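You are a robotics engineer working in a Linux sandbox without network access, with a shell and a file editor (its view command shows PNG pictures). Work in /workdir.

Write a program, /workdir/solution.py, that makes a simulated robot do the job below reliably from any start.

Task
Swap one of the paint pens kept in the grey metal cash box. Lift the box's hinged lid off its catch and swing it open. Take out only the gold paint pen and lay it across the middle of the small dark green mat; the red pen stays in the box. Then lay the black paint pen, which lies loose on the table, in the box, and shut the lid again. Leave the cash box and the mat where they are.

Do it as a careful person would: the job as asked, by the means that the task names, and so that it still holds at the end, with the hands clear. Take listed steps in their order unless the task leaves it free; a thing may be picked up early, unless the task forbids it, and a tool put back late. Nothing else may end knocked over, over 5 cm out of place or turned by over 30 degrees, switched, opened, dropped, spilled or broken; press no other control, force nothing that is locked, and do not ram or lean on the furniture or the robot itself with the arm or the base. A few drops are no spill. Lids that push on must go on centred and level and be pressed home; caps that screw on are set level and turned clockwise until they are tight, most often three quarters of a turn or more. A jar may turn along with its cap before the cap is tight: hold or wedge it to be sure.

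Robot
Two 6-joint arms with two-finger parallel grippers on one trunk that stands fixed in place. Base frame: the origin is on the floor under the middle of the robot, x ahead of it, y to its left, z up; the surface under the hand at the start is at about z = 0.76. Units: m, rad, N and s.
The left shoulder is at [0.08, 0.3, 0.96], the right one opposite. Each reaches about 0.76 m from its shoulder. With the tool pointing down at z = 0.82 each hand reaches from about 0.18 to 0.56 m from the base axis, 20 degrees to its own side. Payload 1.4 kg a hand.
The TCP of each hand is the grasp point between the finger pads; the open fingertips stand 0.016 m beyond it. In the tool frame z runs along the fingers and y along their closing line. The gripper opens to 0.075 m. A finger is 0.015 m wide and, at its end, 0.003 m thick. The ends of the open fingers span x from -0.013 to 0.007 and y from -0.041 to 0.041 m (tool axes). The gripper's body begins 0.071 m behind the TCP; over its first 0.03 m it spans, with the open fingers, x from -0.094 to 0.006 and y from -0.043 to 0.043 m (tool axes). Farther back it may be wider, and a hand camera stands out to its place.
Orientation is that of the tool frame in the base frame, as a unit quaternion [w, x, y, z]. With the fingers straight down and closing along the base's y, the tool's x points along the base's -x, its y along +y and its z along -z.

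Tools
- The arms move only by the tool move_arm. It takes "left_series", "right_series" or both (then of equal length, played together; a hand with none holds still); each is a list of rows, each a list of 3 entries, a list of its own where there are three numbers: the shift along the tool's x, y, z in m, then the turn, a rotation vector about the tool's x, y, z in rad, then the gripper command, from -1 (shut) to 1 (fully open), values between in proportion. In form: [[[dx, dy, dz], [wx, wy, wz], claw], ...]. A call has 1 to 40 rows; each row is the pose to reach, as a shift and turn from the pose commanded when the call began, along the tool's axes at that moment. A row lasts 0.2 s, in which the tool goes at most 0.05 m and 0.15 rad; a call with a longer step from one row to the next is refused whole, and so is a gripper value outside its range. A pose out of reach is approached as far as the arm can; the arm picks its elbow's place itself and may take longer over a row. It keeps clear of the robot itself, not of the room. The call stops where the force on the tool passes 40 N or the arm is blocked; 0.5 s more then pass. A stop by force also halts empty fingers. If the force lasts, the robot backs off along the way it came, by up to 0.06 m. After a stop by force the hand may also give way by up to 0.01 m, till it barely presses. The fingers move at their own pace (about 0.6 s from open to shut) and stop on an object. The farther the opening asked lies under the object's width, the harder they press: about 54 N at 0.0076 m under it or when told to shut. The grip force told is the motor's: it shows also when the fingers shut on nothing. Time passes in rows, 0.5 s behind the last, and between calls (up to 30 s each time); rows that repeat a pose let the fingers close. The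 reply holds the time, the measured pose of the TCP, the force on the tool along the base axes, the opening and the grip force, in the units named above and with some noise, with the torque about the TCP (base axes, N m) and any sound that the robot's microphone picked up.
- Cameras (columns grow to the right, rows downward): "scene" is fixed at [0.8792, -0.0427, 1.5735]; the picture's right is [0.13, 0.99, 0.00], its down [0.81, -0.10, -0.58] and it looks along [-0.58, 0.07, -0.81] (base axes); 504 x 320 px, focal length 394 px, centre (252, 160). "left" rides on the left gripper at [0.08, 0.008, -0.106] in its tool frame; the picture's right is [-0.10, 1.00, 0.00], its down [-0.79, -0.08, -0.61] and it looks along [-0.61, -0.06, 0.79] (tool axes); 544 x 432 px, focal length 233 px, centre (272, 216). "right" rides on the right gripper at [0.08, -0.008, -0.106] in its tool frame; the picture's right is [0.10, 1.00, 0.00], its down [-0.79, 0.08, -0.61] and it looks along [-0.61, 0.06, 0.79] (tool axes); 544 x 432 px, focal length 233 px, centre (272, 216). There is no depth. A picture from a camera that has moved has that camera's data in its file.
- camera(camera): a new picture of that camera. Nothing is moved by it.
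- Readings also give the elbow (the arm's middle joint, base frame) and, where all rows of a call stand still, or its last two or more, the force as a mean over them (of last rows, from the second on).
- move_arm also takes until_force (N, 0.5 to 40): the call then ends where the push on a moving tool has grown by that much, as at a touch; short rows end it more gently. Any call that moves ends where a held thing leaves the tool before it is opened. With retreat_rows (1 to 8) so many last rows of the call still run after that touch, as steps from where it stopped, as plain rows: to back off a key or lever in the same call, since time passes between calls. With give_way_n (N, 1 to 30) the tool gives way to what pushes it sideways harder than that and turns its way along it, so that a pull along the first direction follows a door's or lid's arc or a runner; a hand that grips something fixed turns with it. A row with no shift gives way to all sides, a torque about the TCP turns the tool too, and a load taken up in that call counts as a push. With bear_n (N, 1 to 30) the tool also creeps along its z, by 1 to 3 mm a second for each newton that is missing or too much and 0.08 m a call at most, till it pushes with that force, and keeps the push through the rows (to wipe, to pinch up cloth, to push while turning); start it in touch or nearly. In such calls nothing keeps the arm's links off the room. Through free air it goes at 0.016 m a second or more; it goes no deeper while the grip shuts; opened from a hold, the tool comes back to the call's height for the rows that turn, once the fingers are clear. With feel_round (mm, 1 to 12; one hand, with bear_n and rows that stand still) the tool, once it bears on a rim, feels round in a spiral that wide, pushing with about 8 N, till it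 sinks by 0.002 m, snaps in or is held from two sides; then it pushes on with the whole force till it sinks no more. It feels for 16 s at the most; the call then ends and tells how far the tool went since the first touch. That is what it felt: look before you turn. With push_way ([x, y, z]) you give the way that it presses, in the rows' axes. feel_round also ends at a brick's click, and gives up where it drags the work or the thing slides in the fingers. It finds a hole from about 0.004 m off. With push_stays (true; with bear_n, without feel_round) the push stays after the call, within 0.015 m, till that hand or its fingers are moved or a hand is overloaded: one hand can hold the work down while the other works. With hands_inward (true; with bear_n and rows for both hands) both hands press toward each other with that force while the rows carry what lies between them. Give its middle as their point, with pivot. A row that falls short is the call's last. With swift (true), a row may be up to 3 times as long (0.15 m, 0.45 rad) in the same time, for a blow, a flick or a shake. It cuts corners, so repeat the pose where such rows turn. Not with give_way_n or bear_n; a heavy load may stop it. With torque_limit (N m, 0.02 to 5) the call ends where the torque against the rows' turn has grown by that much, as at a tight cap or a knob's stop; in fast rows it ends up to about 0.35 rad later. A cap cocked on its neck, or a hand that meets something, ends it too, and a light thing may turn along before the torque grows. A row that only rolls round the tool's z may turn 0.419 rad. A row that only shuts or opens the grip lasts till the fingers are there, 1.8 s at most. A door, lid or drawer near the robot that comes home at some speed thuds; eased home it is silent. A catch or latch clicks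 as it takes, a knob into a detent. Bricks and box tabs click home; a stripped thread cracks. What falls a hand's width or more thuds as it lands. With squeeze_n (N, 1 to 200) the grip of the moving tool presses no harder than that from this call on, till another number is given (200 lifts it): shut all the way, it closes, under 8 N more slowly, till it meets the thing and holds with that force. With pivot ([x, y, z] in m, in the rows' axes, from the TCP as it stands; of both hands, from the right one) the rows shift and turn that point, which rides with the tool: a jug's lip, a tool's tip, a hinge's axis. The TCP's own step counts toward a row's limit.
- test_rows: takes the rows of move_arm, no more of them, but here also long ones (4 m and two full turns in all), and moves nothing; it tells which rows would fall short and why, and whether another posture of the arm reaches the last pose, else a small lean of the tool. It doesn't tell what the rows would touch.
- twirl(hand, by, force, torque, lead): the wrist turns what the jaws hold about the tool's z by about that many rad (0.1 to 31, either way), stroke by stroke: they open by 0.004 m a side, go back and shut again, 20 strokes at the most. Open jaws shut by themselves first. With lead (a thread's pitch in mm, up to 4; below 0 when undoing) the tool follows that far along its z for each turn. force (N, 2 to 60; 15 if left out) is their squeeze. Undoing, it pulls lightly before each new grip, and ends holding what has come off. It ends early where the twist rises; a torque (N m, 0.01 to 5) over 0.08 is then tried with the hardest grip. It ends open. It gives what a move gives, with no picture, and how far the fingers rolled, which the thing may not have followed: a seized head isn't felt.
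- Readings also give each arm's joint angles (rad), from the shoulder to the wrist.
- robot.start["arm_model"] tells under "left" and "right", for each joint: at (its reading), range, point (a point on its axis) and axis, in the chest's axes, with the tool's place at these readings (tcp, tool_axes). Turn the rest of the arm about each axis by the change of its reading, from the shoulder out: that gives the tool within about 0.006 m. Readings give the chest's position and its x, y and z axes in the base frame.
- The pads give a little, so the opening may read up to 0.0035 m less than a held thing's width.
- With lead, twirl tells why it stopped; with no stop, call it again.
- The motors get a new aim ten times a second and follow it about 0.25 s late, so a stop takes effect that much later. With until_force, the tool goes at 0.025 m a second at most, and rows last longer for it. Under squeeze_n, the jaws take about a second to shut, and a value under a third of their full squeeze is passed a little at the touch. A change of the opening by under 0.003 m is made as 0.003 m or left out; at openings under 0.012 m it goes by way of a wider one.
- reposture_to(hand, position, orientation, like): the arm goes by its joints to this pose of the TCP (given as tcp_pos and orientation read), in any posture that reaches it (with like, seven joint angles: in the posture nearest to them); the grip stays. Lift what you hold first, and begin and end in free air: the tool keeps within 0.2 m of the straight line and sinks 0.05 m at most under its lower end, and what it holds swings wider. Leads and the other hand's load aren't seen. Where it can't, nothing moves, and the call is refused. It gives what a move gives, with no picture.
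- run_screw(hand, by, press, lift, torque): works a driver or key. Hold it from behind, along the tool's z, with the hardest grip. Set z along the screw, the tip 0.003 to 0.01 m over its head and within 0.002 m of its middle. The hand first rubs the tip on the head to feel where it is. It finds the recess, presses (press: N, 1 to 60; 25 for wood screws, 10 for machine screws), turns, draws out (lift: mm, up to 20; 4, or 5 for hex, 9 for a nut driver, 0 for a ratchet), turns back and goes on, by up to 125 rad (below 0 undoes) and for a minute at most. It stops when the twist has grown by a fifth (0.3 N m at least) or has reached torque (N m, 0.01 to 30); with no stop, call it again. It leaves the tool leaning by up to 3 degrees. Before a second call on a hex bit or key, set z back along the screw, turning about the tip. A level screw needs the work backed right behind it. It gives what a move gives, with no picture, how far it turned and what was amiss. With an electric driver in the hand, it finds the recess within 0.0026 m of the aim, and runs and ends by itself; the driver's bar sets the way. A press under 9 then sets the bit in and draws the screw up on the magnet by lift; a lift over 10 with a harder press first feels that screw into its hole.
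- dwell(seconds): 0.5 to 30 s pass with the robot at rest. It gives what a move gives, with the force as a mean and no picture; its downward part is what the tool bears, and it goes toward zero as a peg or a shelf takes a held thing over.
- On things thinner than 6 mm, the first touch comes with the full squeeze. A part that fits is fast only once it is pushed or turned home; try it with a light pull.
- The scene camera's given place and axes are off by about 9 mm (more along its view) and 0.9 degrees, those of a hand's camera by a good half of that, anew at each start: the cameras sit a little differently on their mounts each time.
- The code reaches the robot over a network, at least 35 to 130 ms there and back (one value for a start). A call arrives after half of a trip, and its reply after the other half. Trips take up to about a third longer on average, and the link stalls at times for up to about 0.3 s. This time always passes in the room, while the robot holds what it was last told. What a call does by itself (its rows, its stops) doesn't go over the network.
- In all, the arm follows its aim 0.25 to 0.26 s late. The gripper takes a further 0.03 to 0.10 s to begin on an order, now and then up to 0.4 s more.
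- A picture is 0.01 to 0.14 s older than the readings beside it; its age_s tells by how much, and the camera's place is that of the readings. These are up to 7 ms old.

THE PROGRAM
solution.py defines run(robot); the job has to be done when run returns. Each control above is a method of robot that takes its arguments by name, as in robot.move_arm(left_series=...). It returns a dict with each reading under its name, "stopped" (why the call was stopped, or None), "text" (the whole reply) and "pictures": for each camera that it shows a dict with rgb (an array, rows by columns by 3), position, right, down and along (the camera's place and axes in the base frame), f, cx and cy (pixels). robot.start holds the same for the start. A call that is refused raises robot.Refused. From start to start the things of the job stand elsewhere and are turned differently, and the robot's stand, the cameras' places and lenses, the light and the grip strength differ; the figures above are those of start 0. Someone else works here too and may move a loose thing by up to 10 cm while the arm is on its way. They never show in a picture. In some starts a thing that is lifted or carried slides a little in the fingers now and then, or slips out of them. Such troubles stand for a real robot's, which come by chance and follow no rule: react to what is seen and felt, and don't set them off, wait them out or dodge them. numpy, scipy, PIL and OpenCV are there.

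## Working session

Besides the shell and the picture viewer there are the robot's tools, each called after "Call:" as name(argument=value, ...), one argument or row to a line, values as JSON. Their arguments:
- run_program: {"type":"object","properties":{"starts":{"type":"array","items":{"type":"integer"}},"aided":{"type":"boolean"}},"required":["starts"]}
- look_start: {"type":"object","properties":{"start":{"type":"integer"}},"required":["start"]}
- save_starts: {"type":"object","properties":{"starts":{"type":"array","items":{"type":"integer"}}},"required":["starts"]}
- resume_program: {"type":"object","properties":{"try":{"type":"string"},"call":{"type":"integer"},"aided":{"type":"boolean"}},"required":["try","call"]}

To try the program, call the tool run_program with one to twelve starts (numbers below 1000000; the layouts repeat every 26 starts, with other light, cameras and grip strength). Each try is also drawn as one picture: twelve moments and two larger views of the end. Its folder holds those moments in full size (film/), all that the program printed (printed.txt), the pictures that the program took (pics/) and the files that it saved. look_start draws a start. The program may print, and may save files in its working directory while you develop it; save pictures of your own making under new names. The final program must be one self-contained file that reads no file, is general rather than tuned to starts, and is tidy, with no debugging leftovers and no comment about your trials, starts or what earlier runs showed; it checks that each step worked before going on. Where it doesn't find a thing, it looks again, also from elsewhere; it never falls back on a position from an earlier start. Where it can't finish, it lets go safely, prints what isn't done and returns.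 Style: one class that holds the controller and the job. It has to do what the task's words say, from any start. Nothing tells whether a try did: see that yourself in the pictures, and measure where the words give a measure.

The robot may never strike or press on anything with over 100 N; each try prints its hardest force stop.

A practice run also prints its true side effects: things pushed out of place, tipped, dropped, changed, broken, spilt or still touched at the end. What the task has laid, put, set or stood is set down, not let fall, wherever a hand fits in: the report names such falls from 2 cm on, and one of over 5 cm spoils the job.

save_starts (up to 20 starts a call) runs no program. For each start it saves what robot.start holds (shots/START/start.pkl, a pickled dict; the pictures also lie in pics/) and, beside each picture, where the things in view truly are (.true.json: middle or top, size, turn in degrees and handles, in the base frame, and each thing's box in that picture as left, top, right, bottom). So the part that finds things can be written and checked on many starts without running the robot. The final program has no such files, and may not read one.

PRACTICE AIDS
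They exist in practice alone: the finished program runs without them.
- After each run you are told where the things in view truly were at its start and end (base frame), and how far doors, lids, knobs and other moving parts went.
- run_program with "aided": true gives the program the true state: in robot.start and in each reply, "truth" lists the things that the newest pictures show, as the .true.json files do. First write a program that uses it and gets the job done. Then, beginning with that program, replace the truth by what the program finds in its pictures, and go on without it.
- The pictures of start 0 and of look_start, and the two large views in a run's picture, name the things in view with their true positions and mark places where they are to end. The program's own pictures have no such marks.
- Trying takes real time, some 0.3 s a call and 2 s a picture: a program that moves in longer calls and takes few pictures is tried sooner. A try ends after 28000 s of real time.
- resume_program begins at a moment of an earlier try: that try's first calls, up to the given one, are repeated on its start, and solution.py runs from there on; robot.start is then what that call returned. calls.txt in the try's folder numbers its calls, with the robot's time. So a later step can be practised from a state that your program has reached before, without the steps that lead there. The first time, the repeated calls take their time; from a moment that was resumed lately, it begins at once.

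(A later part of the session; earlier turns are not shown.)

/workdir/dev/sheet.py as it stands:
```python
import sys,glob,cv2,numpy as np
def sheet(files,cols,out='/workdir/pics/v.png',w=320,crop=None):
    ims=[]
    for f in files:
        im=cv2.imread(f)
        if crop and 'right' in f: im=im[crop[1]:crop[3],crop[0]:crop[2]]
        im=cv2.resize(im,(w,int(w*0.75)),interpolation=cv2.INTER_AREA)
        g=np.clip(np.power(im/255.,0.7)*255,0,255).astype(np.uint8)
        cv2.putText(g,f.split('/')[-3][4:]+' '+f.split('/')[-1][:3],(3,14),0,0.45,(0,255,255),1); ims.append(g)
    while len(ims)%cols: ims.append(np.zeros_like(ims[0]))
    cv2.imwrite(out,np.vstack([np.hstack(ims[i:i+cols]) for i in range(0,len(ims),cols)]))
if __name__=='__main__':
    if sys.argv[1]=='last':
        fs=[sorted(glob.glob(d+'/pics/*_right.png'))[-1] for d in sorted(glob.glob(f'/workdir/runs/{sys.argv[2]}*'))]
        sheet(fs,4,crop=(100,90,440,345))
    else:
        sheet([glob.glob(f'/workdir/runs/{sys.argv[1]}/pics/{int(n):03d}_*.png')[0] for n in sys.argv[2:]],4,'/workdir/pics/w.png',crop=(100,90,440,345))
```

Call:
run_program(
  starts=[136,137,138,139,140,141,142,143,144,145,146,147],
  aided=false,
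)

```text
start 136: the program ran to its end; ended at 265 s after 170 calls; force stops 0; side effects: none; picture: runs/080_start136/film.png
truly, at the start (base frame, m): cash box lid middle [0.52, 0.098, 0.836], turned to -0.0 degrees (shut 0.0, open 105.0); small craft mat middle [0.502, -0.219, 0.761], turned -148.0 degrees; paint pen middle [0.386, -0.08, 0.766], turned -90.0 degrees; cash box middle [0.52, 0.1, 0.786], turned 0.0 degrees; paint pen cap middle [0.333, -0.081, 0.766], turned -90.0 degrees; tape backing middle [0.624, -0.136, 0.76], its own corners [[0.66, -0.116, 0.76], [0.586, -0.12, 0.76], [0.588, -0.156, 0.76], [0.663, -0.152, 0.76]], 100% lying open; tape backing middle [0.677, -0.243, 0.76], its own corners [[0.68, -0.216, 0.76], [0.653, -0.23, 0.76], [0.674, -0.269, 0.76], [0.701, -0.255, 0.76]], 100% lying open; 35 dollar hang tag middle [0.395, 0.587, 0.76], turned 180.0 degrees; 50 dollar hang tag middle [0.452, 0.587, 0.76], turned -177.0 degrees; ribbon offcut middle [0.69, -0.367, 0.762]; water glass middle [0.35, -0.633, 0.813], turned -90.0 degrees; packed bath pouf middle [0.696, 0.517, 0.815], turned -86.0 degrees; fern gift bow middle [0.703, 0.491, 0.986], turned -88.0 degrees; body mist bottle middle [0.75, 0.459, 0.855], turned -85.0 degrees; fern gift bag middle [0.736, 0.501, 0.861]; soap box middle [0.715, -0.556, 0.79], turned -164.0 degrees
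truly, at the end (base frame, m): cash box lid middle [0.527, 0.105, 0.836], turned to -0.0 degrees (shut 0.0, open 105.0); paint pen middle [0.509, -0.218, 0.768], turned -145.0 degrees; small craft mat middle [0.502, -0.219, 0.761], turned -148.0 degrees; paint pen cap middle [0.478, -0.176, 0.769], turned -145.0 degrees; 25 dollar hang tag middle [0.338, 0.587, 0.76], turned 177.0 degrees; water glass middle [0.35, -0.633, 0.813], turned -90.0 degrees; 35 dollar hang tag middle [0.395, 0.587, 0.76], turned 180.0 degrees; paint pen cap middle [0.49, 0.108, 0.77], turned -93.0 degrees; 50 dollar hang tag middle [0.452, 0.587, 0.76], turned -177.0 degrees; cash box middle [0.527, 0.107, 0.786], turned -3.0 degrees; empty gift bag middle [0.465, -0.715, 0.861]; tape backing middle [0.624, -0.136, 0.76], its own corners [[0.66, -0.116, 0.76], [0.586, -0.12, 0.76], [0.588, -0.156, 0.76], [0.663, -0.152, 0.76]], 100% lying open; tape backing middle [0.677, -0.243, 0.76], its own corners [[0.68, -0.216, 0.76], [0.653, -0.23, 0.76], [0.674, -0.269, 0.76], [0.701, -0.255, 0.76]], 100% lying open; ribbon offcut middle [0.69, -0.367, 0.762]; fern gift bow middle [0.703, 0.491, 0.986], turned -88.0 degrees
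truly, parts that move: cash box lid turns from 0 (shut) to 105 (open) degrees: -0 at the start, -0 to 105 on the way, -0 at the end
The gold pen lies across the mat, the black pen is in the box and the lid is shut.

start 137: the program ran to its end; ended at 319 s after 207 calls; force stops 0; side effects: none; picture: runs/080_start137/film.png
truly, at the start (base frame, m): cash box lid middle [0.52, 0.098, 0.836], turned to -0.0 degrees (shut 0.0, open 105.0); small craft mat middle [0.529, -0.119, 0.761], turned -67.0 degrees; paint pen middle [0.386, -0.08, 0.766], turned -90.0 degrees; cash box middle [0.52, 0.1, 0.786], turned 0.0 degrees; paint pen cap middle [0.333, -0.081, 0.766], turned -90.0 degrees; tape backing middle [0.624, -0.136, 0.76], its own corners [[0.66, -0.116, 0.76], [0.586, -0.12, 0.76], [0.588, -0.156, 0.76], [0.663, -0.152, 0.76]], 100% lying open; tape backing middle [0.677, -0.243, 0.76], its own corners [[0.68, -0.216, 0.76], [0.653, -0.23, 0.76], [0.674, -0.269, 0.76], [0.701, -0.255, 0.76]], 100% lying open; 35 dollar hang tag middle [0.395, 0.587, 0.76], turned 180.0 degrees; 50 dollar hang tag middle [0.452, 0.587, 0.76], turned -177.0 degrees; 25 dollar hang tag middle [0.338, 0.587, 0.76], turned 177.0 degrees; ribbon offcut middle [0.69, -0.367, 0.762]; packed bath pouf middle [0.696, 0.517, 0.815], turned -86.0 degrees; fern gift bow middle [0.703, 0.491, 0.986], turned -88.0 degrees; body mist bottle middle [0.75, 0.459, 0.855], turned -85.0 degrees; fern gift bag middle [0.736, 0.501, 0.861]; bottle cap middle [0.744, 0.534, 0.914], turned -83.0 degrees
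truly, at the end (base frame, m): cash box lid middle [0.521, 0.113, 0.836], turned to -0.0 degrees (shut 0.0, open 105.0); paint pen middle [0.534, -0.114, 0.769], turned 110.0 degrees; small craft mat middle [0.529, -0.12, 0.761], turned -68.0 degrees; 25 dollar hang tag middle [0.338, 0.587, 0.76], turned 177.0 degrees; paint pen cap middle [0.485, -0.133, 0.77], turned 110.0 degrees; 35 dollar hang tag middle [0.395, 0.587, 0.76], turned 180.0 degrees; water glass middle [0.35, -0.633, 0.813], turned -90.0 degrees; 50 dollar hang tag middle [0.452, 0.587, 0.76], turned -177.0 degrees; cash box middle [0.521, 0.115, 0.786], turned 1.0 degrees; tape backing middle [0.624, -0.136, 0.76], its own corners [[0.66, -0.116, 0.76], [0.586, -0.12, 0.76], [0.588, -0.156, 0.76], [0.663, -0.152, 0.76]], 100% lying open; empty gift bag middle [0.465, -0.715, 0.861]; tape backing middle [0.677, -0.243, 0.76], its own corners [[0.68, -0.216, 0.76], [0.653, -0.23, 0.76], [0.674, -0.269, 0.76], [0.701, -0.255, 0.76]], 100% lying open; ribbon offcut middle [0.69, -0.367, 0.762]; fern gift bow middle [0.703, 0.491, 0.986], turned -88.0 degrees
truly, parts that move: cash box lid turns from 0 (shut) to 105 (open) degrees: -0 at the start, -0 to 105 on the way, -0 at the end
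The gold pen has slipped out of the fingers.
The gold pen lies across the mat, the black pen is in the box and the lid is shut.

start 138: the program ran to its end; ended at 267 s after 179 calls; force stops 0; side effects: none; picture: runs/080_start138/film.png
truly, at the start (base frame, m): cash box lid middle [0.47, 0.098, 0.836], turned to -0.0 degrees (shut 0.0, open 105.0); small craft mat middle [0.474, -0.069, 0.761], turned -46.0 degrees; paint pen middle [0.336, -0.08, 0.766], turned -90.0 degrees; cash box middle [0.47, 0.1, 0.786], turned 0.0 degrees; tape backing middle [0.627, -0.243, 0.76], its own corners [[0.63, -0.216, 0.76], [0.603, -0.23, 0.76], [0.624, -0.269, 0.76], [0.651, -0.255, 0.76]], 100% lying open; tape backing middle [0.574, -0.136, 0.76], its own corners [[0.61, -0.116, 0.76], [0.536, -0.12, 0.76], [0.538, -0.156, 0.76], [0.613, -0.152, 0.76]], 100% lying open; paint pen cap middle [0.283, -0.081, 0.766], turned -90.0 degrees; ribbon offcut middle [0.64, -0.367, 0.762]; 50 dollar hang tag middle [0.402, 0.587, 0.76], turned -177.0 degrees; 35 dollar hang tag middle [0.345, 0.587, 0.76], turned 180.0 degrees; paper scrap middle [0.633, -0.502, 0.761], its own corners [[0.679, -0.466, 0.76], [0.574, -0.5, 0.76], [0.586, -0.538, 0.76], [0.691, -0.504, 0.76]], 100% lying open; packed bath pouf middle [0.646, 0.517, 0.815], turned -86.0 degrees; fern gift bow middle [0.653, 0.491, 0.986], turned -88.0 degrees; body mist bottle middle [0.7, 0.459, 0.855], turned -85.0 degrees; fern gift bag middle [0.686, 0.501, 0.861]; cellophane sleeve middle [0.724, -0.162, 0.76], its own corners [[0.84, -0.147, 0.76], [0.672, -0.058, 0.76], [0.608, -0.177, 0.76], [0.776, -0.266, 0.76]], 100% lying open
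truly, at the end (base frame, m): cash box lid middle [0.472, 0.106, 0.836], turned to -0.0 degrees (shut 0.0, open 105.0); paint pen middle [0.475, -0.068, 0.768], turned -47.0 degrees; small craft mat middle [0.474, -0.069, 0.761], turned -46.0 degrees; cash box top [0.472, 0.109, 0.764], turned -3.0 degrees; 25 dollar hang tag middle [0.288, 0.587, 0.76], turned 177.0 degrees; 35 dollar hang tag middle [0.345, 0.587, 0.76], turned 180.0 degrees; paint pen cap middle [0.438, -0.104, 0.769], turned -47.0 degrees; water glass middle [0.3, -0.633, 0.813], turned -90.0 degrees; 50 dollar hang tag middle [0.402, 0.587, 0.76], turned -177.0 degrees; cash box middle [0.472, 0.109, 0.786], turned -3.0 degrees; tape backing middle [0.574, -0.136, 0.76], its own corners [[0.61, -0.116, 0.76], [0.536, -0.12, 0.76], [0.538, -0.156, 0.76], [0.613, -0.152, 0.76]], 100% lying open; tape backing middle [0.627, -0.243, 0.76], its own corners [[0.63, -0.216, 0.76], [0.603, -0.23, 0.76], [0.624, -0.269, 0.76], [0.651, -0.255, 0.76]], 100% lying open; ribbon offcut middle [0.64, -0.367, 0.762]; fern gift bow middle [0.653, 0.491, 0.986], turned -88.0 degrees; empty gift bag middle [0.415, -0.715, 0.861]; packed bath pouf middle [0.646, 0.517, 0.815], turned -86.0 degrees
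truly, parts that move: cash box lid turns from 0 (shut) to 105 (open) degrees: -0 at the start, -0 to 105 on the way, -0 at the end
The gold pen lies across the mat, the black pen is in the box and the lid is shut.

start 139: the program ran to its end; ended at 258 s after 176 calls; force stops 1, the hardest at 40 N; side effects: none; picture: runs/080_start139/film.png
truly, at the start (base frame, m): cash box lid middle [0.47, 0.048, 0.836], turned to -0.0 degrees (shut 0.0, open 105.0); small craft mat middle [0.437, -0.3, 0.761], turned -70.0 degrees; paint pen middle [0.336, -0.13, 0.766], turned -90.0 degrees; paint pen cap middle [0.283, -0.131, 0.766], turned -90.0 degrees; tape backing middle [0.574, -0.186, 0.76], its own corners [[0.61, -0.166, 0.76], [0.536, -0.17, 0.76], [0.538, -0.206, 0.76], [0.613, -0.202, 0.76]], 100% lying open; tape backing middle [0.627, -0.293, 0.76], its own corners [[0.63, -0.266, 0.76], [0.603, -0.28, 0.76], [0.624, -0.319, 0.76], [0.651, -0.305, 0.76]], 100% lying open; 50 dollar hang tag middle [0.402, 0.537, 0.76], turned -177.0 degrees; 35 dollar hang tag middle [0.345, 0.537, 0.76], turned 180.0 degrees; cash box middle [0.47, 0.05, 0.786], turned 0.0 degrees; ribbon offcut middle [0.64, -0.417, 0.762]; packed bath pouf middle [0.646, 0.467, 0.815], turned -86.0 degrees; fern gift bow middle [0.653, 0.441, 0.986], turned -88.0 degrees; body mist bottle middle [0.7, 0.409, 0.855], turned -85.0 degrees; fern gift bag middle [0.686, 0.451, 0.861]; bottle cap middle [0.694, 0.484, 0.914], turned -83.0 degrees; shower gel bottle middle [0.694, 0.484, 0.837], turned -83.0 degrees
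truly, at the end (base frame, m): cash box lid middle [0.472, 0.061, 0.836], turned to -0.0 degrees (shut 0.0, open 105.0); paint pen middle [0.436, -0.299, 0.768], turned -69.0 degrees; small craft mat middle [0.437, -0.3, 0.761], turned -70.0 degrees; paint pen cap middle [0.388, -0.319, 0.769], turned -69.0 degrees; 35 dollar hang tag middle [0.345, 0.537, 0.76], turned 180.0 degrees; 50 dollar hang tag middle [0.402, 0.537, 0.76], turned -177.0 degrees; cash box middle [0.472, 0.063, 0.786], turned -1.0 degrees; tape backing middle [0.574, -0.186, 0.76], its own corners [[0.61, -0.166, 0.76], [0.536, -0.17, 0.76], [0.538, -0.206, 0.76], [0.613, -0.202, 0.76]], 100% lying open; water glass middle [0.3, -0.683, 0.813], turned -90.0 degrees; fern gift bow middle [0.653, 0.441, 0.986], turned -88.0 degrees; tape backing middle [0.627, -0.293, 0.76], its own corners [[0.63, -0.266, 0.76], [0.603, -0.28, 0.76], [0.624, -0.319, 0.76], [0.651, -0.305, 0.76]], 100% lying open; packed bath pouf middle [0.646, 0.467, 0.815], turned -86.0 degrees; ribbon offcut middle [0.64, -0.417, 0.762]; fern gift bag middle [0.686, 0.451, 0.861]; body mist bottle middle [0.7, 0.409, 0.855], turned -85.0 degrees; bottle cap middle [0.694, 0.484, 0.914], turned -83.0 degrees
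truly, parts that move: cash box lid turns from 0 (shut) to 105 (open) degrees: -0 at the start, -0 to 105 on the way, -0 at the end
The gold pen lies across the mat, the black pen is in the box and the lid is shut.

start 140: the program ran to its end; ended at 268 s after 178 calls; force stops 0; side effects: none; picture: runs/080_start140/film.png
truly, at the start (base frame, m): cash box lid middle [0.47, 0.048, 0.836], turned to -0.0 degrees (shut 0.0, open 105.0); small craft mat middle [0.414, -0.207, 0.761], turned -32.0 degrees; paint pen middle [0.336, -0.13, 0.766], turned -90.0 degrees; paint pen cap middle [0.283, -0.131, 0.766], turned -90.0 degrees; tape backing middle [0.574, -0.186, 0.76], its own corners [[0.61, -0.166, 0.76], [0.536, -0.17, 0.76], [0.538, -0.206, 0.76], [0.613, -0.202, 0.76]], 100% lying open; tape backing middle [0.627, -0.293, 0.76], its own corners [[0.63, -0.266, 0.76], [0.603, -0.28, 0.76], [0.624, -0.319, 0.76], [0.651, -0.305, 0.76]], 100% lying open; 50 dollar hang tag middle [0.402, 0.537, 0.76], turned -177.0 degrees; 35 dollar hang tag middle [0.345, 0.537, 0.76], turned 180.0 degrees; cash box middle [0.47, 0.05, 0.786], turned 0.0 degrees; 25 dollar hang tag middle [0.288, 0.537, 0.76], turned 177.0 degrees; fern gift bow middle [0.653, 0.441, 0.986], turned -88.0 degrees; fern gift bag middle [0.686, 0.451, 0.861]; fern gift bag front handle middle [0.671, 0.445, 1.003], turned -88.0 degrees; bottle cap middle [0.694, 0.484, 0.914], turned -83.0 degrees; shower gel bottle middle [0.694, 0.484, 0.837], turned -83.0 degrees; cellophane sleeve middle [0.724, -0.212, 0.76], its own corners [[0.84, -0.197, 0.76], [0.672, -0.108, 0.76], [0.608, -0.227, 0.76], [0.776, -0.316, 0.76]], 100% lying open
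truly, at the end (base frame, m): cash box lid middle [0.473, 0.052, 0.836], turned to -0.0 degrees (shut 0.0, open 105.0); paint pen middle [0.418, -0.201, 0.768], turned -33.0 degrees; small craft mat middle [0.416, -0.206, 0.761], turned -32.0 degrees; paint pen cap middle [0.391, -0.245, 0.768], turned -33.0 degrees; 25 dollar hang tag middle [0.288, 0.537, 0.76], turned 177.0 degrees; 35 dollar hang tag middle [0.345, 0.537, 0.76], turned 180.0 degrees; 50 dollar hang tag middle [0.402, 0.537, 0.76], turned -177.0 degrees; tape backing middle [0.574, -0.186, 0.76], its own corners [[0.61, -0.166, 0.76], [0.536, -0.17, 0.76], [0.538, -0.206, 0.76], [0.613, -0.202, 0.76]], 100% lying open; cash box middle [0.473, 0.055, 0.786], turned -4.0 degrees; tape backing middle [0.627, -0.293, 0.76], its own corners [[0.63, -0.266, 0.76], [0.603, -0.28, 0.76], [0.624, -0.319, 0.76], [0.651, -0.305, 0.76]], 100% lying open; fern gift bow middle [0.653, 0.441, 0.986], turned -88.0 degrees; ribbon offcut middle [0.64, -0.417, 0.762]; fern gift bag front handle middle [0.671, 0.445, 1.003], turned -88.0 degrees; fern gift bag middle [0.686, 0.451, 0.861]; bottle cap middle [0.694, 0.484, 0.914], turned -83.0 degrees; shower gel bottle middle [0.694, 0.484, 0.837], turned -83.0 degrees
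truly, parts that move: cash box lid turns from 0 (shut) to 105 (open) degrees: -0 at the start, -0 to 105 on the way, -0 at the end
The gold pen lies across the mat, the black pen is in the box and the lid is shut.

start 141: the program ran to its end; ended at 276 s after 284 calls; force stops 0; side effects: none; picture: runs/080_start141/film.png
truly, at the start (base frame, m): cash box lid middle [0.47, 0.098, 0.836], turned to -0.0 degrees (shut 0.0, open 105.0); small craft mat middle [0.465, -0.062, 0.761], turned 30.0 degrees; paint pen middle [0.336, -0.08, 0.766], turned -90.0 degrees; cash box middle [0.47, 0.1, 0.786], turned 0.0 degrees; tape backing middle [0.627, -0.243, 0.76], its own corners [[0.63, -0.216, 0.76], [0.603, -0.23, 0.76], [0.624, -0.269, 0.76], [0.651, -0.255, 0.76]], 100% lying open; tape backing middle [0.574, -0.136, 0.76], its own corners [[0.61, -0.116, 0.76], [0.536, -0.12, 0.76], [0.538, -0.156, 0.76], [0.613, -0.152, 0.76]], 100% lying open; paint pen cap middle [0.283, -0.081, 0.766], turned -90.0 degrees; ribbon offcut middle [0.64, -0.367, 0.762]; 50 dollar hang tag middle [0.402, 0.587, 0.76], turned -177.0 degrees; 35 dollar hang tag middle [0.345, 0.587, 0.76], turned 180.0 degrees; packed bath pouf middle [0.646, 0.517, 0.815], turned -86.0 degrees; fern gift bow middle [0.653, 0.491, 0.986], turned -88.0 degrees; body mist bottle middle [0.7, 0.459, 0.855], turned -85.0 degrees; clear cap middle [0.7, 0.459, 0.934], turned -85.0 degrees; fern gift bag middle [0.686, 0.501, 0.861]; water glass middle [0.3, -0.633, 0.813], turned -90.0 degrees
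truly, at the end (base frame, m): cash box lid middle [0.474, 0.106, 0.836], turned to -0.0 degrees (shut 0.0, open 105.0); paint pen middle [0.465, -0.066, 0.768], turned -149.0 degrees; small craft mat middle [0.465, -0.062, 0.761], turned 30.0 degrees; paint pen middle [0.457, 0.086, 0.77], turned -89.0 degrees; 25 dollar hang tag middle [0.288, 0.587, 0.76], turned 177.0 degrees; 35 dollar hang tag middle [0.345, 0.587, 0.76], turned 180.0 degrees; 50 dollar hang tag middle [0.402, 0.587, 0.76], turned -177.0 degrees; water glass middle [0.3, -0.633, 0.813], turned -90.0 degrees; cash box middle [0.474, 0.108, 0.786], turned 2.0 degrees; paint pen cap middle [0.438, -0.021, 0.768], turned -149.0 degrees; tape backing middle [0.574, -0.136, 0.76], its own corners [[0.61, -0.116, 0.76], [0.536, -0.12, 0.76], [0.538, -0.156, 0.76], [0.613, -0.152, 0.76]], 100% lying open; tape backing middle [0.627, -0.243, 0.76], its own corners [[0.63, -0.216, 0.76], [0.603, -0.23, 0.76], [0.624, -0.269, 0.76], [0.651, -0.255, 0.76]], 100% lying open; ribbon offcut middle [0.64, -0.367, 0.762]; fern gift bow middle [0.653, 0.491, 0.986], turned -88.0 degrees; packed bath pouf middle [0.646, 0.517, 0.815], turned -86.0 degrees; empty gift bag middle [0.415, -0.715, 0.861]
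truly, parts that move: cash box lid turns from 0 (shut) to 105 (open) degrees: -0 at the start, -0 to 105 on the way, -0 at the end
The gold pen lies across the mat, the black pen is in the box and the lid is shut.

start 142: the program ran to its end; ended at 271 s after 175 calls; force stops 1, the hardest at 40 N; side effects: none; picture: runs/080_start142/film.png
truly, at the start (base frame, m): cash box lid middle [0.52, 0.098, 0.836], turned to -0.0 degrees (shut 0.0, open 105.0); small craft mat middle [0.52, -0.315, 0.761], turned -142.0 degrees; paint pen middle [0.386, -0.08, 0.766], turned -90.0 degrees; cash box middle [0.52, 0.1, 0.786], turned 0.0 degrees; paint pen cap middle [0.333, -0.081, 0.766], turned -90.0 degrees; tape backing middle [0.624, -0.136, 0.76], its own corners [[0.66, -0.116, 0.76], [0.586, -0.12, 0.76], [0.588, -0.156, 0.76], [0.663, -0.152, 0.76]], 100% lying open; tape backing middle [0.677, -0.243, 0.76], its own corners [[0.68, -0.216, 0.76], [0.653, -0.23, 0.76], [0.674, -0.269, 0.76], [0.701, -0.255, 0.76]], 100% lying open; 35 dollar hang tag middle [0.395, 0.587, 0.76], turned 180.0 degrees; 50 dollar hang tag middle [0.452, 0.587, 0.76], turned -177.0 degrees; ribbon offcut middle [0.69, -0.367, 0.762]; paper scrap middle [0.683, -0.502, 0.761], its own corners [[0.729, -0.466, 0.76], [0.624, -0.5, 0.76], [0.636, -0.538, 0.76], [0.741, -0.504, 0.76]], 100% lying open; packed bath pouf middle [0.696, 0.517, 0.815], turned -86.0 degrees; fern gift bow middle [0.703, 0.491, 0.986], turned -88.0 degrees; body mist bottle middle [0.75, 0.459, 0.855], turned -85.0 degrees; fern gift bag middle [0.736, 0.501, 0.861]; soap box middle [0.715, -0.556, 0.79], turned -164.0 degrees
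truly, at the end (base frame, m): cash box lid middle [0.521, 0.105, 0.836], turned to -0.0 degrees (shut 0.0, open 105.0); paint pen middle [0.525, -0.323, 0.769], turned -142.0 degrees; small craft mat middle [0.521, -0.316, 0.761], turned -143.0 degrees; paint pen cap middle [0.491, -0.283, 0.769], turned -142.0 degrees; 35 dollar hang tag middle [0.395, 0.587, 0.76], turned 180.0 degrees; water glass middle [0.35, -0.633, 0.813], turned -90.0 degrees; 50 dollar hang tag middle [0.452, 0.587, 0.76], turned -177.0 degrees; cash box middle [0.521, 0.108, 0.786], turned 0.0 degrees; tape backing middle [0.624, -0.136, 0.76], its own corners [[0.66, -0.116, 0.76], [0.586, -0.12, 0.76], [0.588, -0.156, 0.76], [0.663, -0.152, 0.76]], 100% lying open; empty gift bag middle [0.465, -0.715, 0.861]; tape backing middle [0.677, -0.243, 0.76], its own corners [[0.68, -0.216, 0.76], [0.653, -0.23, 0.76], [0.674, -0.269, 0.76], [0.701, -0.255, 0.76]], 100% lying open; fern gift bow middle [0.703, 0.491, 0.986], turned -88.0 degrees; packed bath pouf middle [0.696, 0.517, 0.815], turned -86.0 degrees
truly, parts that move: cash box lid turns from 0 (shut) to 105 (open) degrees: -0 at the start, -0 to 105 on the way, -0 at the end
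The gold pen lies across the mat, the black pen is in the box and the lid is shut.

start 143: the program ran to its end; ended at 255 s after 167 calls; force stops 0; side effects: none; picture: runs/080_start143/film.png
truly, at the start (base frame, m): cash box lid middle [0.47, 0.048, 0.836], turned to -0.0 degrees (shut 0.0, open 105.0); small craft mat middle [0.467, -0.333, 0.761], turned -62.0 degrees; paint pen middle [0.336, -0.13, 0.766], turned -90.0 degrees; paint pen cap middle [0.283, -0.131, 0.766], turned -90.0 degrees; tape backing middle [0.574, -0.186, 0.76], its own corners [[0.61, -0.166, 0.76], [0.536, -0.17, 0.76], [0.538, -0.206, 0.76], [0.613, -0.202, 0.76]], 100% lying open; tape backing middle [0.627, -0.293, 0.76], its own corners [[0.63, -0.266, 0.76], [0.603, -0.28, 0.76], [0.624, -0.319, 0.76], [0.651, -0.305, 0.76]], 100% lying open; 50 dollar hang tag middle [0.402, 0.537, 0.76], turned -177.0 degrees; cash box middle [0.47, 0.05, 0.786], turned 0.0 degrees; 35 dollar hang tag middle [0.345, 0.537, 0.76], turned 180.0 degrees; ribbon offcut middle [0.64, -0.417, 0.762]; packed bath pouf middle [0.646, 0.467, 0.815], turned -86.0 degrees; fern gift bow middle [0.653, 0.441, 0.986], turned -88.0 degrees; body mist bottle middle [0.7, 0.409, 0.855], turned -85.0 degrees; fern gift bag middle [0.686, 0.451, 0.861]; bottle cap middle [0.694, 0.484, 0.914], turned -83.0 degrees; shower gel bottle middle [0.694, 0.484, 0.837], turned -83.0 degrees
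truly, at the end (base frame, m): cash box lid middle [0.478, 0.048, 0.836], turned to -0.0 degrees (shut 0.0, open 105.0); paint pen middle [0.468, -0.332, 0.768], turned -62.0 degrees; small craft mat middle [0.467, -0.333, 0.761], turned -62.0 degrees; paint pen cap middle [0.422, -0.357, 0.769], turned -62.0 degrees; 35 dollar hang tag middle [0.345, 0.537, 0.76], turned 180.0 degrees; 50 dollar hang tag middle [0.402, 0.537, 0.76], turned -177.0 degrees; tape backing middle [0.574, -0.186, 0.76], its own corners [[0.61, -0.166, 0.76], [0.536, -0.17, 0.76], [0.538, -0.206, 0.76], [0.613, -0.202, 0.76]], 100% lying open; water glass middle [0.3, -0.683, 0.813], turned -90.0 degrees; tape backing middle [0.627, -0.293, 0.76], its own corners [[0.63, -0.266, 0.76], [0.603, -0.28, 0.76], [0.624, -0.319, 0.76], [0.651, -0.305, 0.76]], 100% lying open; cash box middle [0.478, 0.05, 0.786], turned -4.0 degrees; fern gift bow middle [0.653, 0.441, 0.986], turned -88.0 degrees; packed bath pouf middle [0.646, 0.467, 0.815], turned -86.0 degrees; ribbon offcut middle [0.64, -0.417, 0.762]; fern gift bag middle [0.686, 0.451, 0.861]; body mist bottle middle [0.7, 0.409, 0.855], turned -85.0 degrees; bottle cap middle [0.694, 0.484, 0.914], turned -83.0 degrees
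truly, parts that move: cash box lid turns from 0 (shut) to 105 (open) degrees: -0 at the start, -0 to 105 on the way, -0 at the end
The gold pen lies across the mat, the black pen is in the box and the lid is shut.

start 144: the program ran to its end; ended at 322 s after 262 calls; force stops 0; side effects: none; picture: runs/080_start144/film.png
truly, at the start (base frame, m): cash box lid middle [0.47, 0.098, 0.836], turned to -0.0 degrees (shut 0.0, open 105.0); small craft mat middle [0.484, -0.205, 0.761], turned 11.0 degrees; paint pen middle [0.336, -0.08, 0.766], turned -90.0 degrees; cash box middle [0.47, 0.1, 0.786], turned 0.0 degrees; paint pen middle [0.486, 0.1, 0.77], turned -90.0 degrees; tape backing middle [0.627, -0.243, 0.76], its own corners [[0.63, -0.216, 0.76], [0.603, -0.23, 0.76], [0.624, -0.269, 0.76], [0.651, -0.255, 0.76]], 100% lying open; tape backing middle [0.574, -0.136, 0.76], its own corners [[0.61, -0.116, 0.76], [0.536, -0.12, 0.76], [0.538, -0.156, 0.76], [0.613, -0.152, 0.76]], 100% lying open; paint pen cap middle [0.283, -0.081, 0.766], turned -90.0 degrees; ribbon offcut middle [0.64, -0.367, 0.762]; 50 dollar hang tag middle [0.402, 0.587, 0.76], turned -177.0 degrees; paper scrap middle [0.633, -0.502, 0.761], its own corners [[0.679, -0.466, 0.76], [0.574, -0.5, 0.76], [0.586, -0.538, 0.76], [0.691, -0.504, 0.76]], 100% lying open; packed bath pouf middle [0.646, 0.517, 0.815], turned -86.0 degrees; fern gift bow middle [0.653, 0.491, 0.986], turned -88.0 degrees; clear cap middle [0.7, 0.459, 0.934], turned -85.0 degrees; body mist bottle middle [0.7, 0.459, 0.855], turned -85.0 degrees; water glass middle [0.3, -0.633, 0.813], turned -90.0 degrees
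truly, at the end (base frame, m): cash box lid middle [0.473, 0.113, 0.836], turned to -0.0 degrees (shut 0.0, open 105.0); paint pen middle [0.486, -0.209, 0.768], turned -169.0 degrees; small craft mat middle [0.484, -0.205, 0.761], turned 11.0 degrees; paint pen cap middle [0.475, -0.158, 0.768], turned -169.0 degrees; 50 dollar hang tag middle [0.402, 0.587, 0.76], turned -177.0 degrees; water glass middle [0.3, -0.633, 0.813], turned -90.0 degrees; cash box middle [0.472, 0.115, 0.786], turned 2.0 degrees; tape backing middle [0.574, -0.136, 0.76], its own corners [[0.61, -0.116, 0.76], [0.536, -0.12, 0.76], [0.538, -0.156, 0.76], [0.613, -0.152, 0.76]], 100% lying open; tape backing middle [0.627, -0.243, 0.76], its own corners [[0.63, -0.216, 0.76], [0.603, -0.23, 0.76], [0.624, -0.269, 0.76], [0.651, -0.255, 0.76]], 100% lying open; ribbon offcut middle [0.64, -0.367, 0.762]; fern gift bow middle [0.653, 0.491, 0.986], turned -88.0 degrees; empty gift bag back handle middle [0.415, -0.698, 1.007], turned -88.0 degrees; empty gift bag middle [0.415, -0.715, 0.861]; packed bath pouf middle [0.646, 0.517, 0.815], turned -86.0 degrees; paper scrap middle [0.633, -0.502, 0.761], its own corners [[0.679, -0.466, 0.76], [0.574, -0.5, 0.76], [0.586, -0.538, 0.76], [0.691, -0.504, 0.76]], 100% lying open; clear cap middle [0.7, 0.459, 0.934], turned -85.0 degrees
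truly, parts that move: cash box lid turns from 0 (shut) to 105 (open) degrees: -0 at the start, -0 to 105 on the way, -0 at the end
The gold pen lies across the mat, the black pen is in the box and the lid is shut.

start 145: the program ran to its end; ended at 272 s after 277 calls; force stops 0; side effects: none; picture: runs/080_start145/film.png
truly, at the start (base frame, m): cash box lid middle [0.47, 0.148, 0.836], turned to -0.0 degrees (shut 0.0, open 105.0); small craft mat middle [0.411, -0.136, 0.761], turned 83.0 degrees; paint pen middle [0.336, -0.03, 0.766], turned -90.0 degrees; cash box middle [0.47, 0.15, 0.786], turned 0.0 degrees; ribbon offcut middle [0.64, -0.317, 0.762]; tape backing middle [0.627, -0.193, 0.76], its own corners [[0.63, -0.166, 0.76], [0.603, -0.18, 0.76], [0.624, -0.219, 0.76], [0.651, -0.205, 0.76]], 100% lying open; paper scrap middle [0.633, -0.452, 0.761], its own corners [[0.679, -0.416, 0.76], [0.574, -0.45, 0.76], [0.586, -0.488, 0.76], [0.691, -0.454, 0.76]], 100% lying open; tape backing middle [0.574, -0.086, 0.76], its own corners [[0.61, -0.066, 0.76], [0.536, -0.07, 0.76], [0.538, -0.106, 0.76], [0.613, -0.102, 0.76]], 100% lying open; water glass middle [0.3, -0.583, 0.813], turned -90.0 degrees; paint pen cap middle [0.283, -0.031, 0.766], turned -90.0 degrees; empty gift bag middle [0.415, -0.665, 0.861]; packed bath pouf middle [0.646, 0.567, 0.815], turned -86.0 degrees; body mist bottle middle [0.7, 0.509, 0.855], turned -85.0 degrees; clear cap middle [0.7, 0.509, 0.934], turned -85.0 degrees; curling ribbon coil middle [0.732, 0.188, 0.772]; curling ribbon middle [0.735, 0.185, 0.763]
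truly, at the end (base frame, m): cash box lid middle [0.477, 0.15, 0.836], turned to -0.0 degrees (shut 0.0, open 105.0); paint pen middle [0.42, -0.138, 0.769], turned -99.0 degrees; small craft mat middle [0.413, -0.137, 0.761], turned 81.0 degrees; paint pen cap middle [0.368, -0.13, 0.77], turned -99.0 degrees; water glass middle [0.3, -0.583, 0.813], turned -90.0 degrees; cash box middle [0.477, 0.152, 0.786], turned 0.0 degrees; empty gift bag middle [0.415, -0.665, 0.861]; ribbon offcut middle [0.64, -0.317, 0.762]; paper scrap middle [0.633, -0.452, 0.761], its own corners [[0.679, -0.416, 0.76], [0.574, -0.45, 0.76], [0.586, -0.488, 0.76], [0.691, -0.454, 0.76]], 100% lying open; tape backing middle [0.627, -0.193, 0.76], its own corners [[0.63, -0.166, 0.76], [0.603, -0.18, 0.76], [0.624, -0.219, 0.76], [0.651, -0.205, 0.76]], 100% lying open; tape backing middle [0.574, -0.086, 0.76], its own corners [[0.61, -0.066, 0.76], [0.536, -0.07, 0.76], [0.538, -0.106, 0.76], [0.613, -0.102, 0.76]], 100% lying open; packed bath pouf middle [0.646, 0.567, 0.815], turned -86.0 degrees; clear cap middle [0.7, 0.509, 0.934], turned -85.0 degrees; fern gift bag front handle middle [0.671, 0.545, 1.003], turned -88.0 degrees; body mist bottle middle [0.7, 0.509, 0.855], turned -85.0 degrees; fern gift bag middle [0.686, 0.551, 0.861]
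truly, parts that move: cash box lid turns from 0 (shut) to 105 (open) degrees: -0 at the start, -0 to 105 on the way, -0 at the end
The gold pen lies across the mat, the black pen is in the box and the lid is shut.

start 146: the program ran to its end; ended at 269 s after 182 calls; force stops 0; side effects: none; picture: runs/080_start146/film.png
truly, at the start (base frame, m): cash box lid middle [0.47, 0.098, 0.836], turned to -0.0 degrees (shut 0.0, open 105.0); small craft mat middle [0.363, -0.216, 0.761], turned 165.0 degrees; paint pen middle [0.336, -0.08, 0.766], turned -90.0 degrees; cash box middle [0.47, 0.1, 0.786], turned 0.0 degrees; tape backing middle [0.627, -0.243, 0.76], its own corners [[0.63, -0.216, 0.76], [0.603, -0.23, 0.76], [0.624, -0.269, 0.76], [0.651, -0.255, 0.76]], 100% lying open; tape backing middle [0.574, -0.136, 0.76], its own corners [[0.61, -0.116, 0.76], [0.536, -0.12, 0.76], [0.538, -0.156, 0.76], [0.613, -0.152, 0.76]], 100% lying open; paint pen cap middle [0.283, -0.081, 0.766], turned -90.0 degrees; ribbon offcut middle [0.64, -0.367, 0.762]; 50 dollar hang tag middle [0.402, 0.587, 0.76], turned -177.0 degrees; paper scrap middle [0.633, -0.502, 0.761], its own corners [[0.679, -0.466, 0.76], [0.574, -0.5, 0.76], [0.586, -0.538, 0.76], [0.691, -0.504, 0.76]], 100% lying open; packed bath pouf middle [0.646, 0.517, 0.815], turned -86.0 degrees; fern gift bow middle [0.653, 0.491, 0.986], turned -88.0 degrees; body mist bottle middle [0.7, 0.459, 0.855], turned -85.0 degrees; fern gift bag middle [0.686, 0.501, 0.861]; water glass middle [0.3, -0.633, 0.813], turned -90.0 degrees; cellophane sleeve middle [0.724, -0.162, 0.76], its own corners [[0.84, -0.147, 0.76], [0.672, -0.058, 0.76], [0.608, -0.177, 0.76], [0.776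, -0.266, 0.76]], 100% lying open
truly, at the end (base frame, m): cash box lid middle [0.473, 0.104, 0.836], turned to -0.0 degrees (shut 0.0, open 105.0); paint pen middle [0.36, -0.214, 0.768], turned -15.0 degrees; small craft mat middle [0.363, -0.216, 0.761], turned 165.0 degrees; paint pen cap middle [0.347, -0.265, 0.769], turned -15.0 degrees; 50 dollar hang tag middle [0.402, 0.587, 0.76], turned -177.0 degrees; water glass middle [0.3, -0.633, 0.813], turned -90.0 degrees; cash box middle [0.473, 0.106, 0.786], turned 1.0 degrees; tape backing middle [0.574, -0.136, 0.76], its own corners [[0.61, -0.116, 0.76], [0.536, -0.12, 0.76], [0.538, -0.156, 0.76], [0.613, -0.152, 0.76]], 100% lying open; tape backing middle [0.627, -0.243, 0.76], its own corners [[0.63, -0.216, 0.76], [0.603, -0.23, 0.76], [0.624, -0.269, 0.76], [0.651, -0.255, 0.76]], 100% lying open; ribbon offcut middle [0.64, -0.367, 0.762]; fern gift bow middle [0.653, 0.491, 0.986], turned -88.0 degrees; packed bath pouf middle [0.646, 0.517, 0.815], turned -86.0 degrees; empty gift bag middle [0.415, -0.715, 0.861]; paper scrap middle [0.633, -0.502, 0.761], its own corners [[0.679, -0.466, 0.76], [0.574, -0.5, 0.76], [0.586, -0.538, 0.76], [0.691, -0.504, 0.76]], 100% lying open; fern gift bag middle [0.686, 0.501, 0.861]; body mist bottle middle [0.7, 0.459, 0.855], turned -85.0 degrees
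truly, parts that move: cash box lid turns from 0 (shut) to 105 (open) degrees: -0 at the start, -0 to 105 on the way, -0 at the end
The gold pen lies across the mat, the black pen is in the box and the lid is shut.

start 147: the program ran to its end; ended at 271 s after 172 calls; force stops 0; side effects: none; picture: runs/080_start147/film.png
truly, at the start (base frame, m): cash box lid middle [0.52, 0.098, 0.836], turned to -0.0 degrees (shut 0.0, open 105.0); small craft mat middle [0.437, -0.218, 0.761], turned 64.0 degrees; paint pen middle [0.386, -0.08, 0.766], turned -90.0 degrees; cash box middle [0.52, 0.1, 0.786], turned 0.0 degrees; paint pen cap middle [0.333, -0.081, 0.766], turned -90.0 degrees; paint pen middle [0.536, 0.1, 0.77], turned -90.0 degrees; tape backing middle [0.624, -0.136, 0.76], its own corners [[0.66, -0.116, 0.76], [0.586, -0.12, 0.76], [0.588, -0.156, 0.76], [0.663, -0.152, 0.76]], 100% lying open; tape backing middle [0.677, -0.243, 0.76], its own corners [[0.68, -0.216, 0.76], [0.653, -0.23, 0.76], [0.674, -0.269, 0.76], [0.701, -0.255, 0.76]], 100% lying open; 35 dollar hang tag middle [0.395, 0.587, 0.76], turned 180.0 degrees; 50 dollar hang tag middle [0.452, 0.587, 0.76], turned -177.0 degrees; 25 dollar hang tag middle [0.338, 0.587, 0.76], turned 177.0 degrees; ribbon offcut middle [0.69, -0.367, 0.762]; water glass middle [0.35, -0.633, 0.813], turned -90.0 degrees; paper scrap middle [0.683, -0.502, 0.761], its own corners [[0.729, -0.466, 0.76], [0.624, -0.5, 0.76], [0.636, -0.538, 0.76], [0.741, -0.504, 0.76]], 100% lying open; packed bath pouf middle [0.696, 0.517, 0.815], turned -86.0 degrees; fern gift bow middle [0.703, 0.491, 0.986], turned -88.0 degrees
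truly, at the end (base frame, m): cash box lid middle [0.526, 0.105, 0.836], turned to -0.0 degrees (shut 0.0, open 105.0); paint pen middle [0.439, -0.222, 0.768], turned -115.0 degrees; small craft mat middle [0.436, -0.219, 0.761], turned 64.0 degrees; cash box top [0.526, 0.107, 0.764], turned -1.0 degrees; paint pen cap middle [0.391, -0.2, 0.769], turned -115.0 degrees; 25 dollar hang tag middle [0.338, 0.587, 0.76], turned 177.0 degrees; 35 dollar hang tag middle [0.395, 0.587, 0.76], turned 180.0 degrees; water glass middle [0.35, -0.633, 0.813], turned -90.0 degrees; 50 dollar hang tag middle [0.452, 0.587, 0.76], turned -177.0 degrees; cash box middle [0.526, 0.107, 0.786], turned -1.0 degrees; tape backing middle [0.624, -0.136, 0.76], its own corners [[0.66, -0.116, 0.76], [0.586, -0.12, 0.76], [0.588, -0.156, 0.76], [0.663, -0.152, 0.76]], 100% lying open; empty gift bag middle [0.465, -0.715, 0.861]; tape backing middle [0.677, -0.243, 0.76], its own corners [[0.68, -0.216, 0.76], [0.653, -0.23, 0.76], [0.674, -0.269, 0.76], [0.701, -0.255, 0.76]], 100% lying open; ribbon offcut middle [0.69, -0.367, 0.762]; fern gift bow middle [0.703, 0.491, 0.986], turned -88.0 degrees
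truly, parts that move: cash box lid turns from 0 (shut) to 105 (open) degrees: -0 at the start, -0 to 105 on the way, -0 at the end
The gold pen lies across the mat, the black pen is in the box and the lid is shut.
```

```bash
cd /workdir; python dev/sheet.py last 080; for s in 137 139 142; do echo $s $(grep reposture runs/080_start$s/calls.txt | cut -d' ' -f1 | tr '\n' ' ') of $(wc -l < runs/080_start$s/calls.txt); tail -n 15 runs/080_start$s/calls.txt | awk '{if(p)printf "%s:%s%.1f ", $1, substr($4,1,1), $2-p; p=$2} END{print ""}'; done; grep -c reposture runs/080_*/calls.txt | cut -d_ -f2 | tr '\n' ' '; echo
python - <<'E'
import numpy as np
# start: gold end, mat end, mat start, box end, box start (from the run's report)
d={136:((509,-218),(502,-219),(502,-219),(527,107),(520,100)),137:((534,-114),(529,-120),(529,-119),(521,115),(520,100)),
138:((475,-68),(474,-69),(474,-69),(472,109),(470,100)),139:((436,-299),(437,-300),(437,-300),(472,63),(470,50)),
140:((418,-201),(416,-206),(414,-207),(473,55),(470,50)),141:((465,-66),(465,-62),(465,-62),(474,108),(470,100)),
142:((525,-323),(521,-316),(520,-315),(521,108),(520,100)),143:((468,-332),(467,-333),(467,-333),(478,50),(470,50)),
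144:((486,-209),(484,-205),(484,-205),(472,115),(470,100)),145:((420,-138),(413,-137),(411,-136),(477,152),(470,150)),
146:((360,-214),(363,-216),(363,-216),(473,106),(470,100)),147:((439,-222),(436,-219),(437,-218),(526,107),(520,100))}
a=np.array(list(d.values()),float); n=lambda i,j: np.linalg.norm(a[:,i]-a[:,j],axis=1).max().round(1)
print('gold off mat centre',n(0,1),'mat moved',n(1,2),'box moved',n(3,4))
E
md5sum solution.py runs/080_start147/solution.py; grep -nE "open\(|pickle|truth|note\(" solution.py
```

```text
137 78 79 of 207
194:m3.6 195:c0.1 196:m2.0 197:m2.8 198:m1.6 199:m1.6 200:m2.2 201:m1.6 202:m2.2 203:m3.6 204:m1.4 205:m1.0 206:m1.0 207:m3.2 
139 175 176 of 176
163:m2.1 164:m2.7 165:m1.6 166:m1.9 167:m2.1 168:m1.6 169:m2.3 170:m3.4 171:m1.8 172:m0.9 173:m1.0 174:m3.0 175:r0.7 176:r0.8 
142 174 175 of 175
162:m2.1 163:m2.8 164:m1.5 165:m1.4 166:m2.0 167:m1.5 168:m2.1 169:m3.4 170:m1.8 171:m0.9 172:m1.0 173:m3.2 174:r0.7 175:r0.8 
start136/calls.txt:0 start137/calls.txt:2 start138/calls.txt:0 start139/calls.txt:2 start140/calls.txt:0 start141/calls.txt:0 start142/calls.txt:2 start143/calls.txt:0 start144/calls.txt:0 start145/calls.txt:0 start146/calls.txt:0 start147/calls.txt:0 
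gold off mat centre 8.1 mat moved 2.2 box moved 15.1
48381034f17210c79913cc2576ad8d51  solution.py
48381034f17210c79913cc2576ad8d51  runs/080_start147/solution.py
```

View /workdir/pics/v.png

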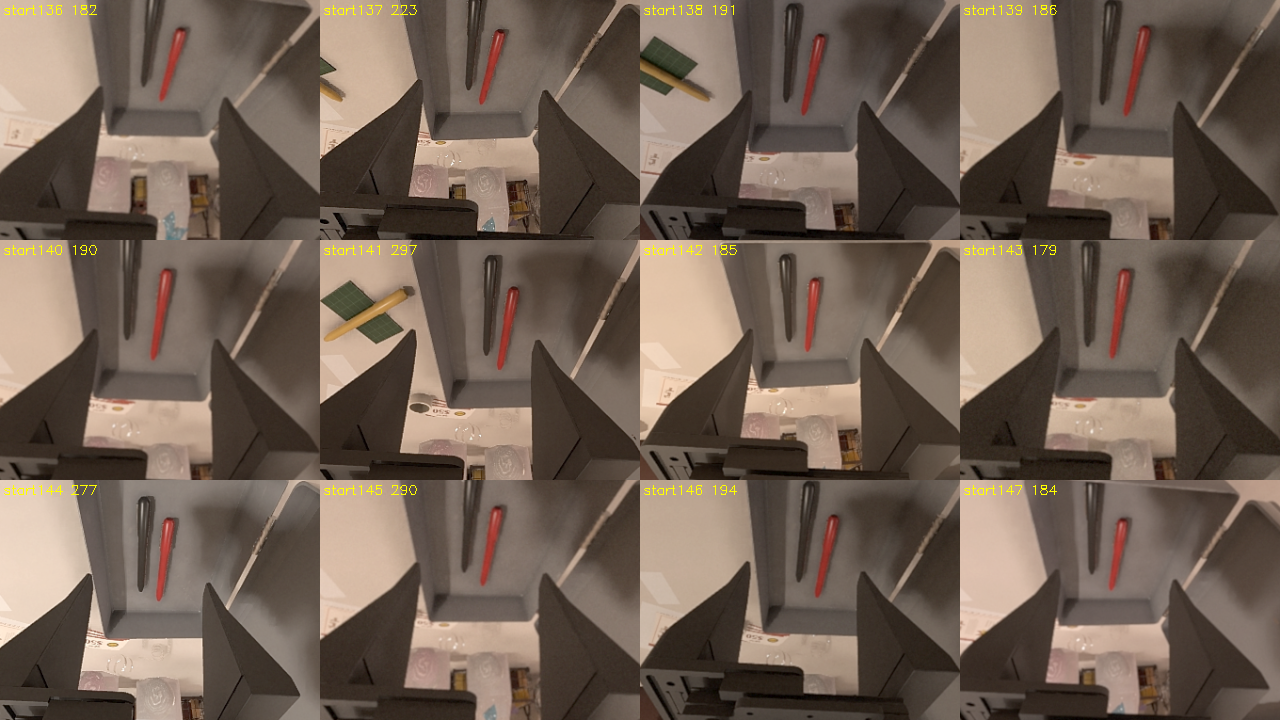

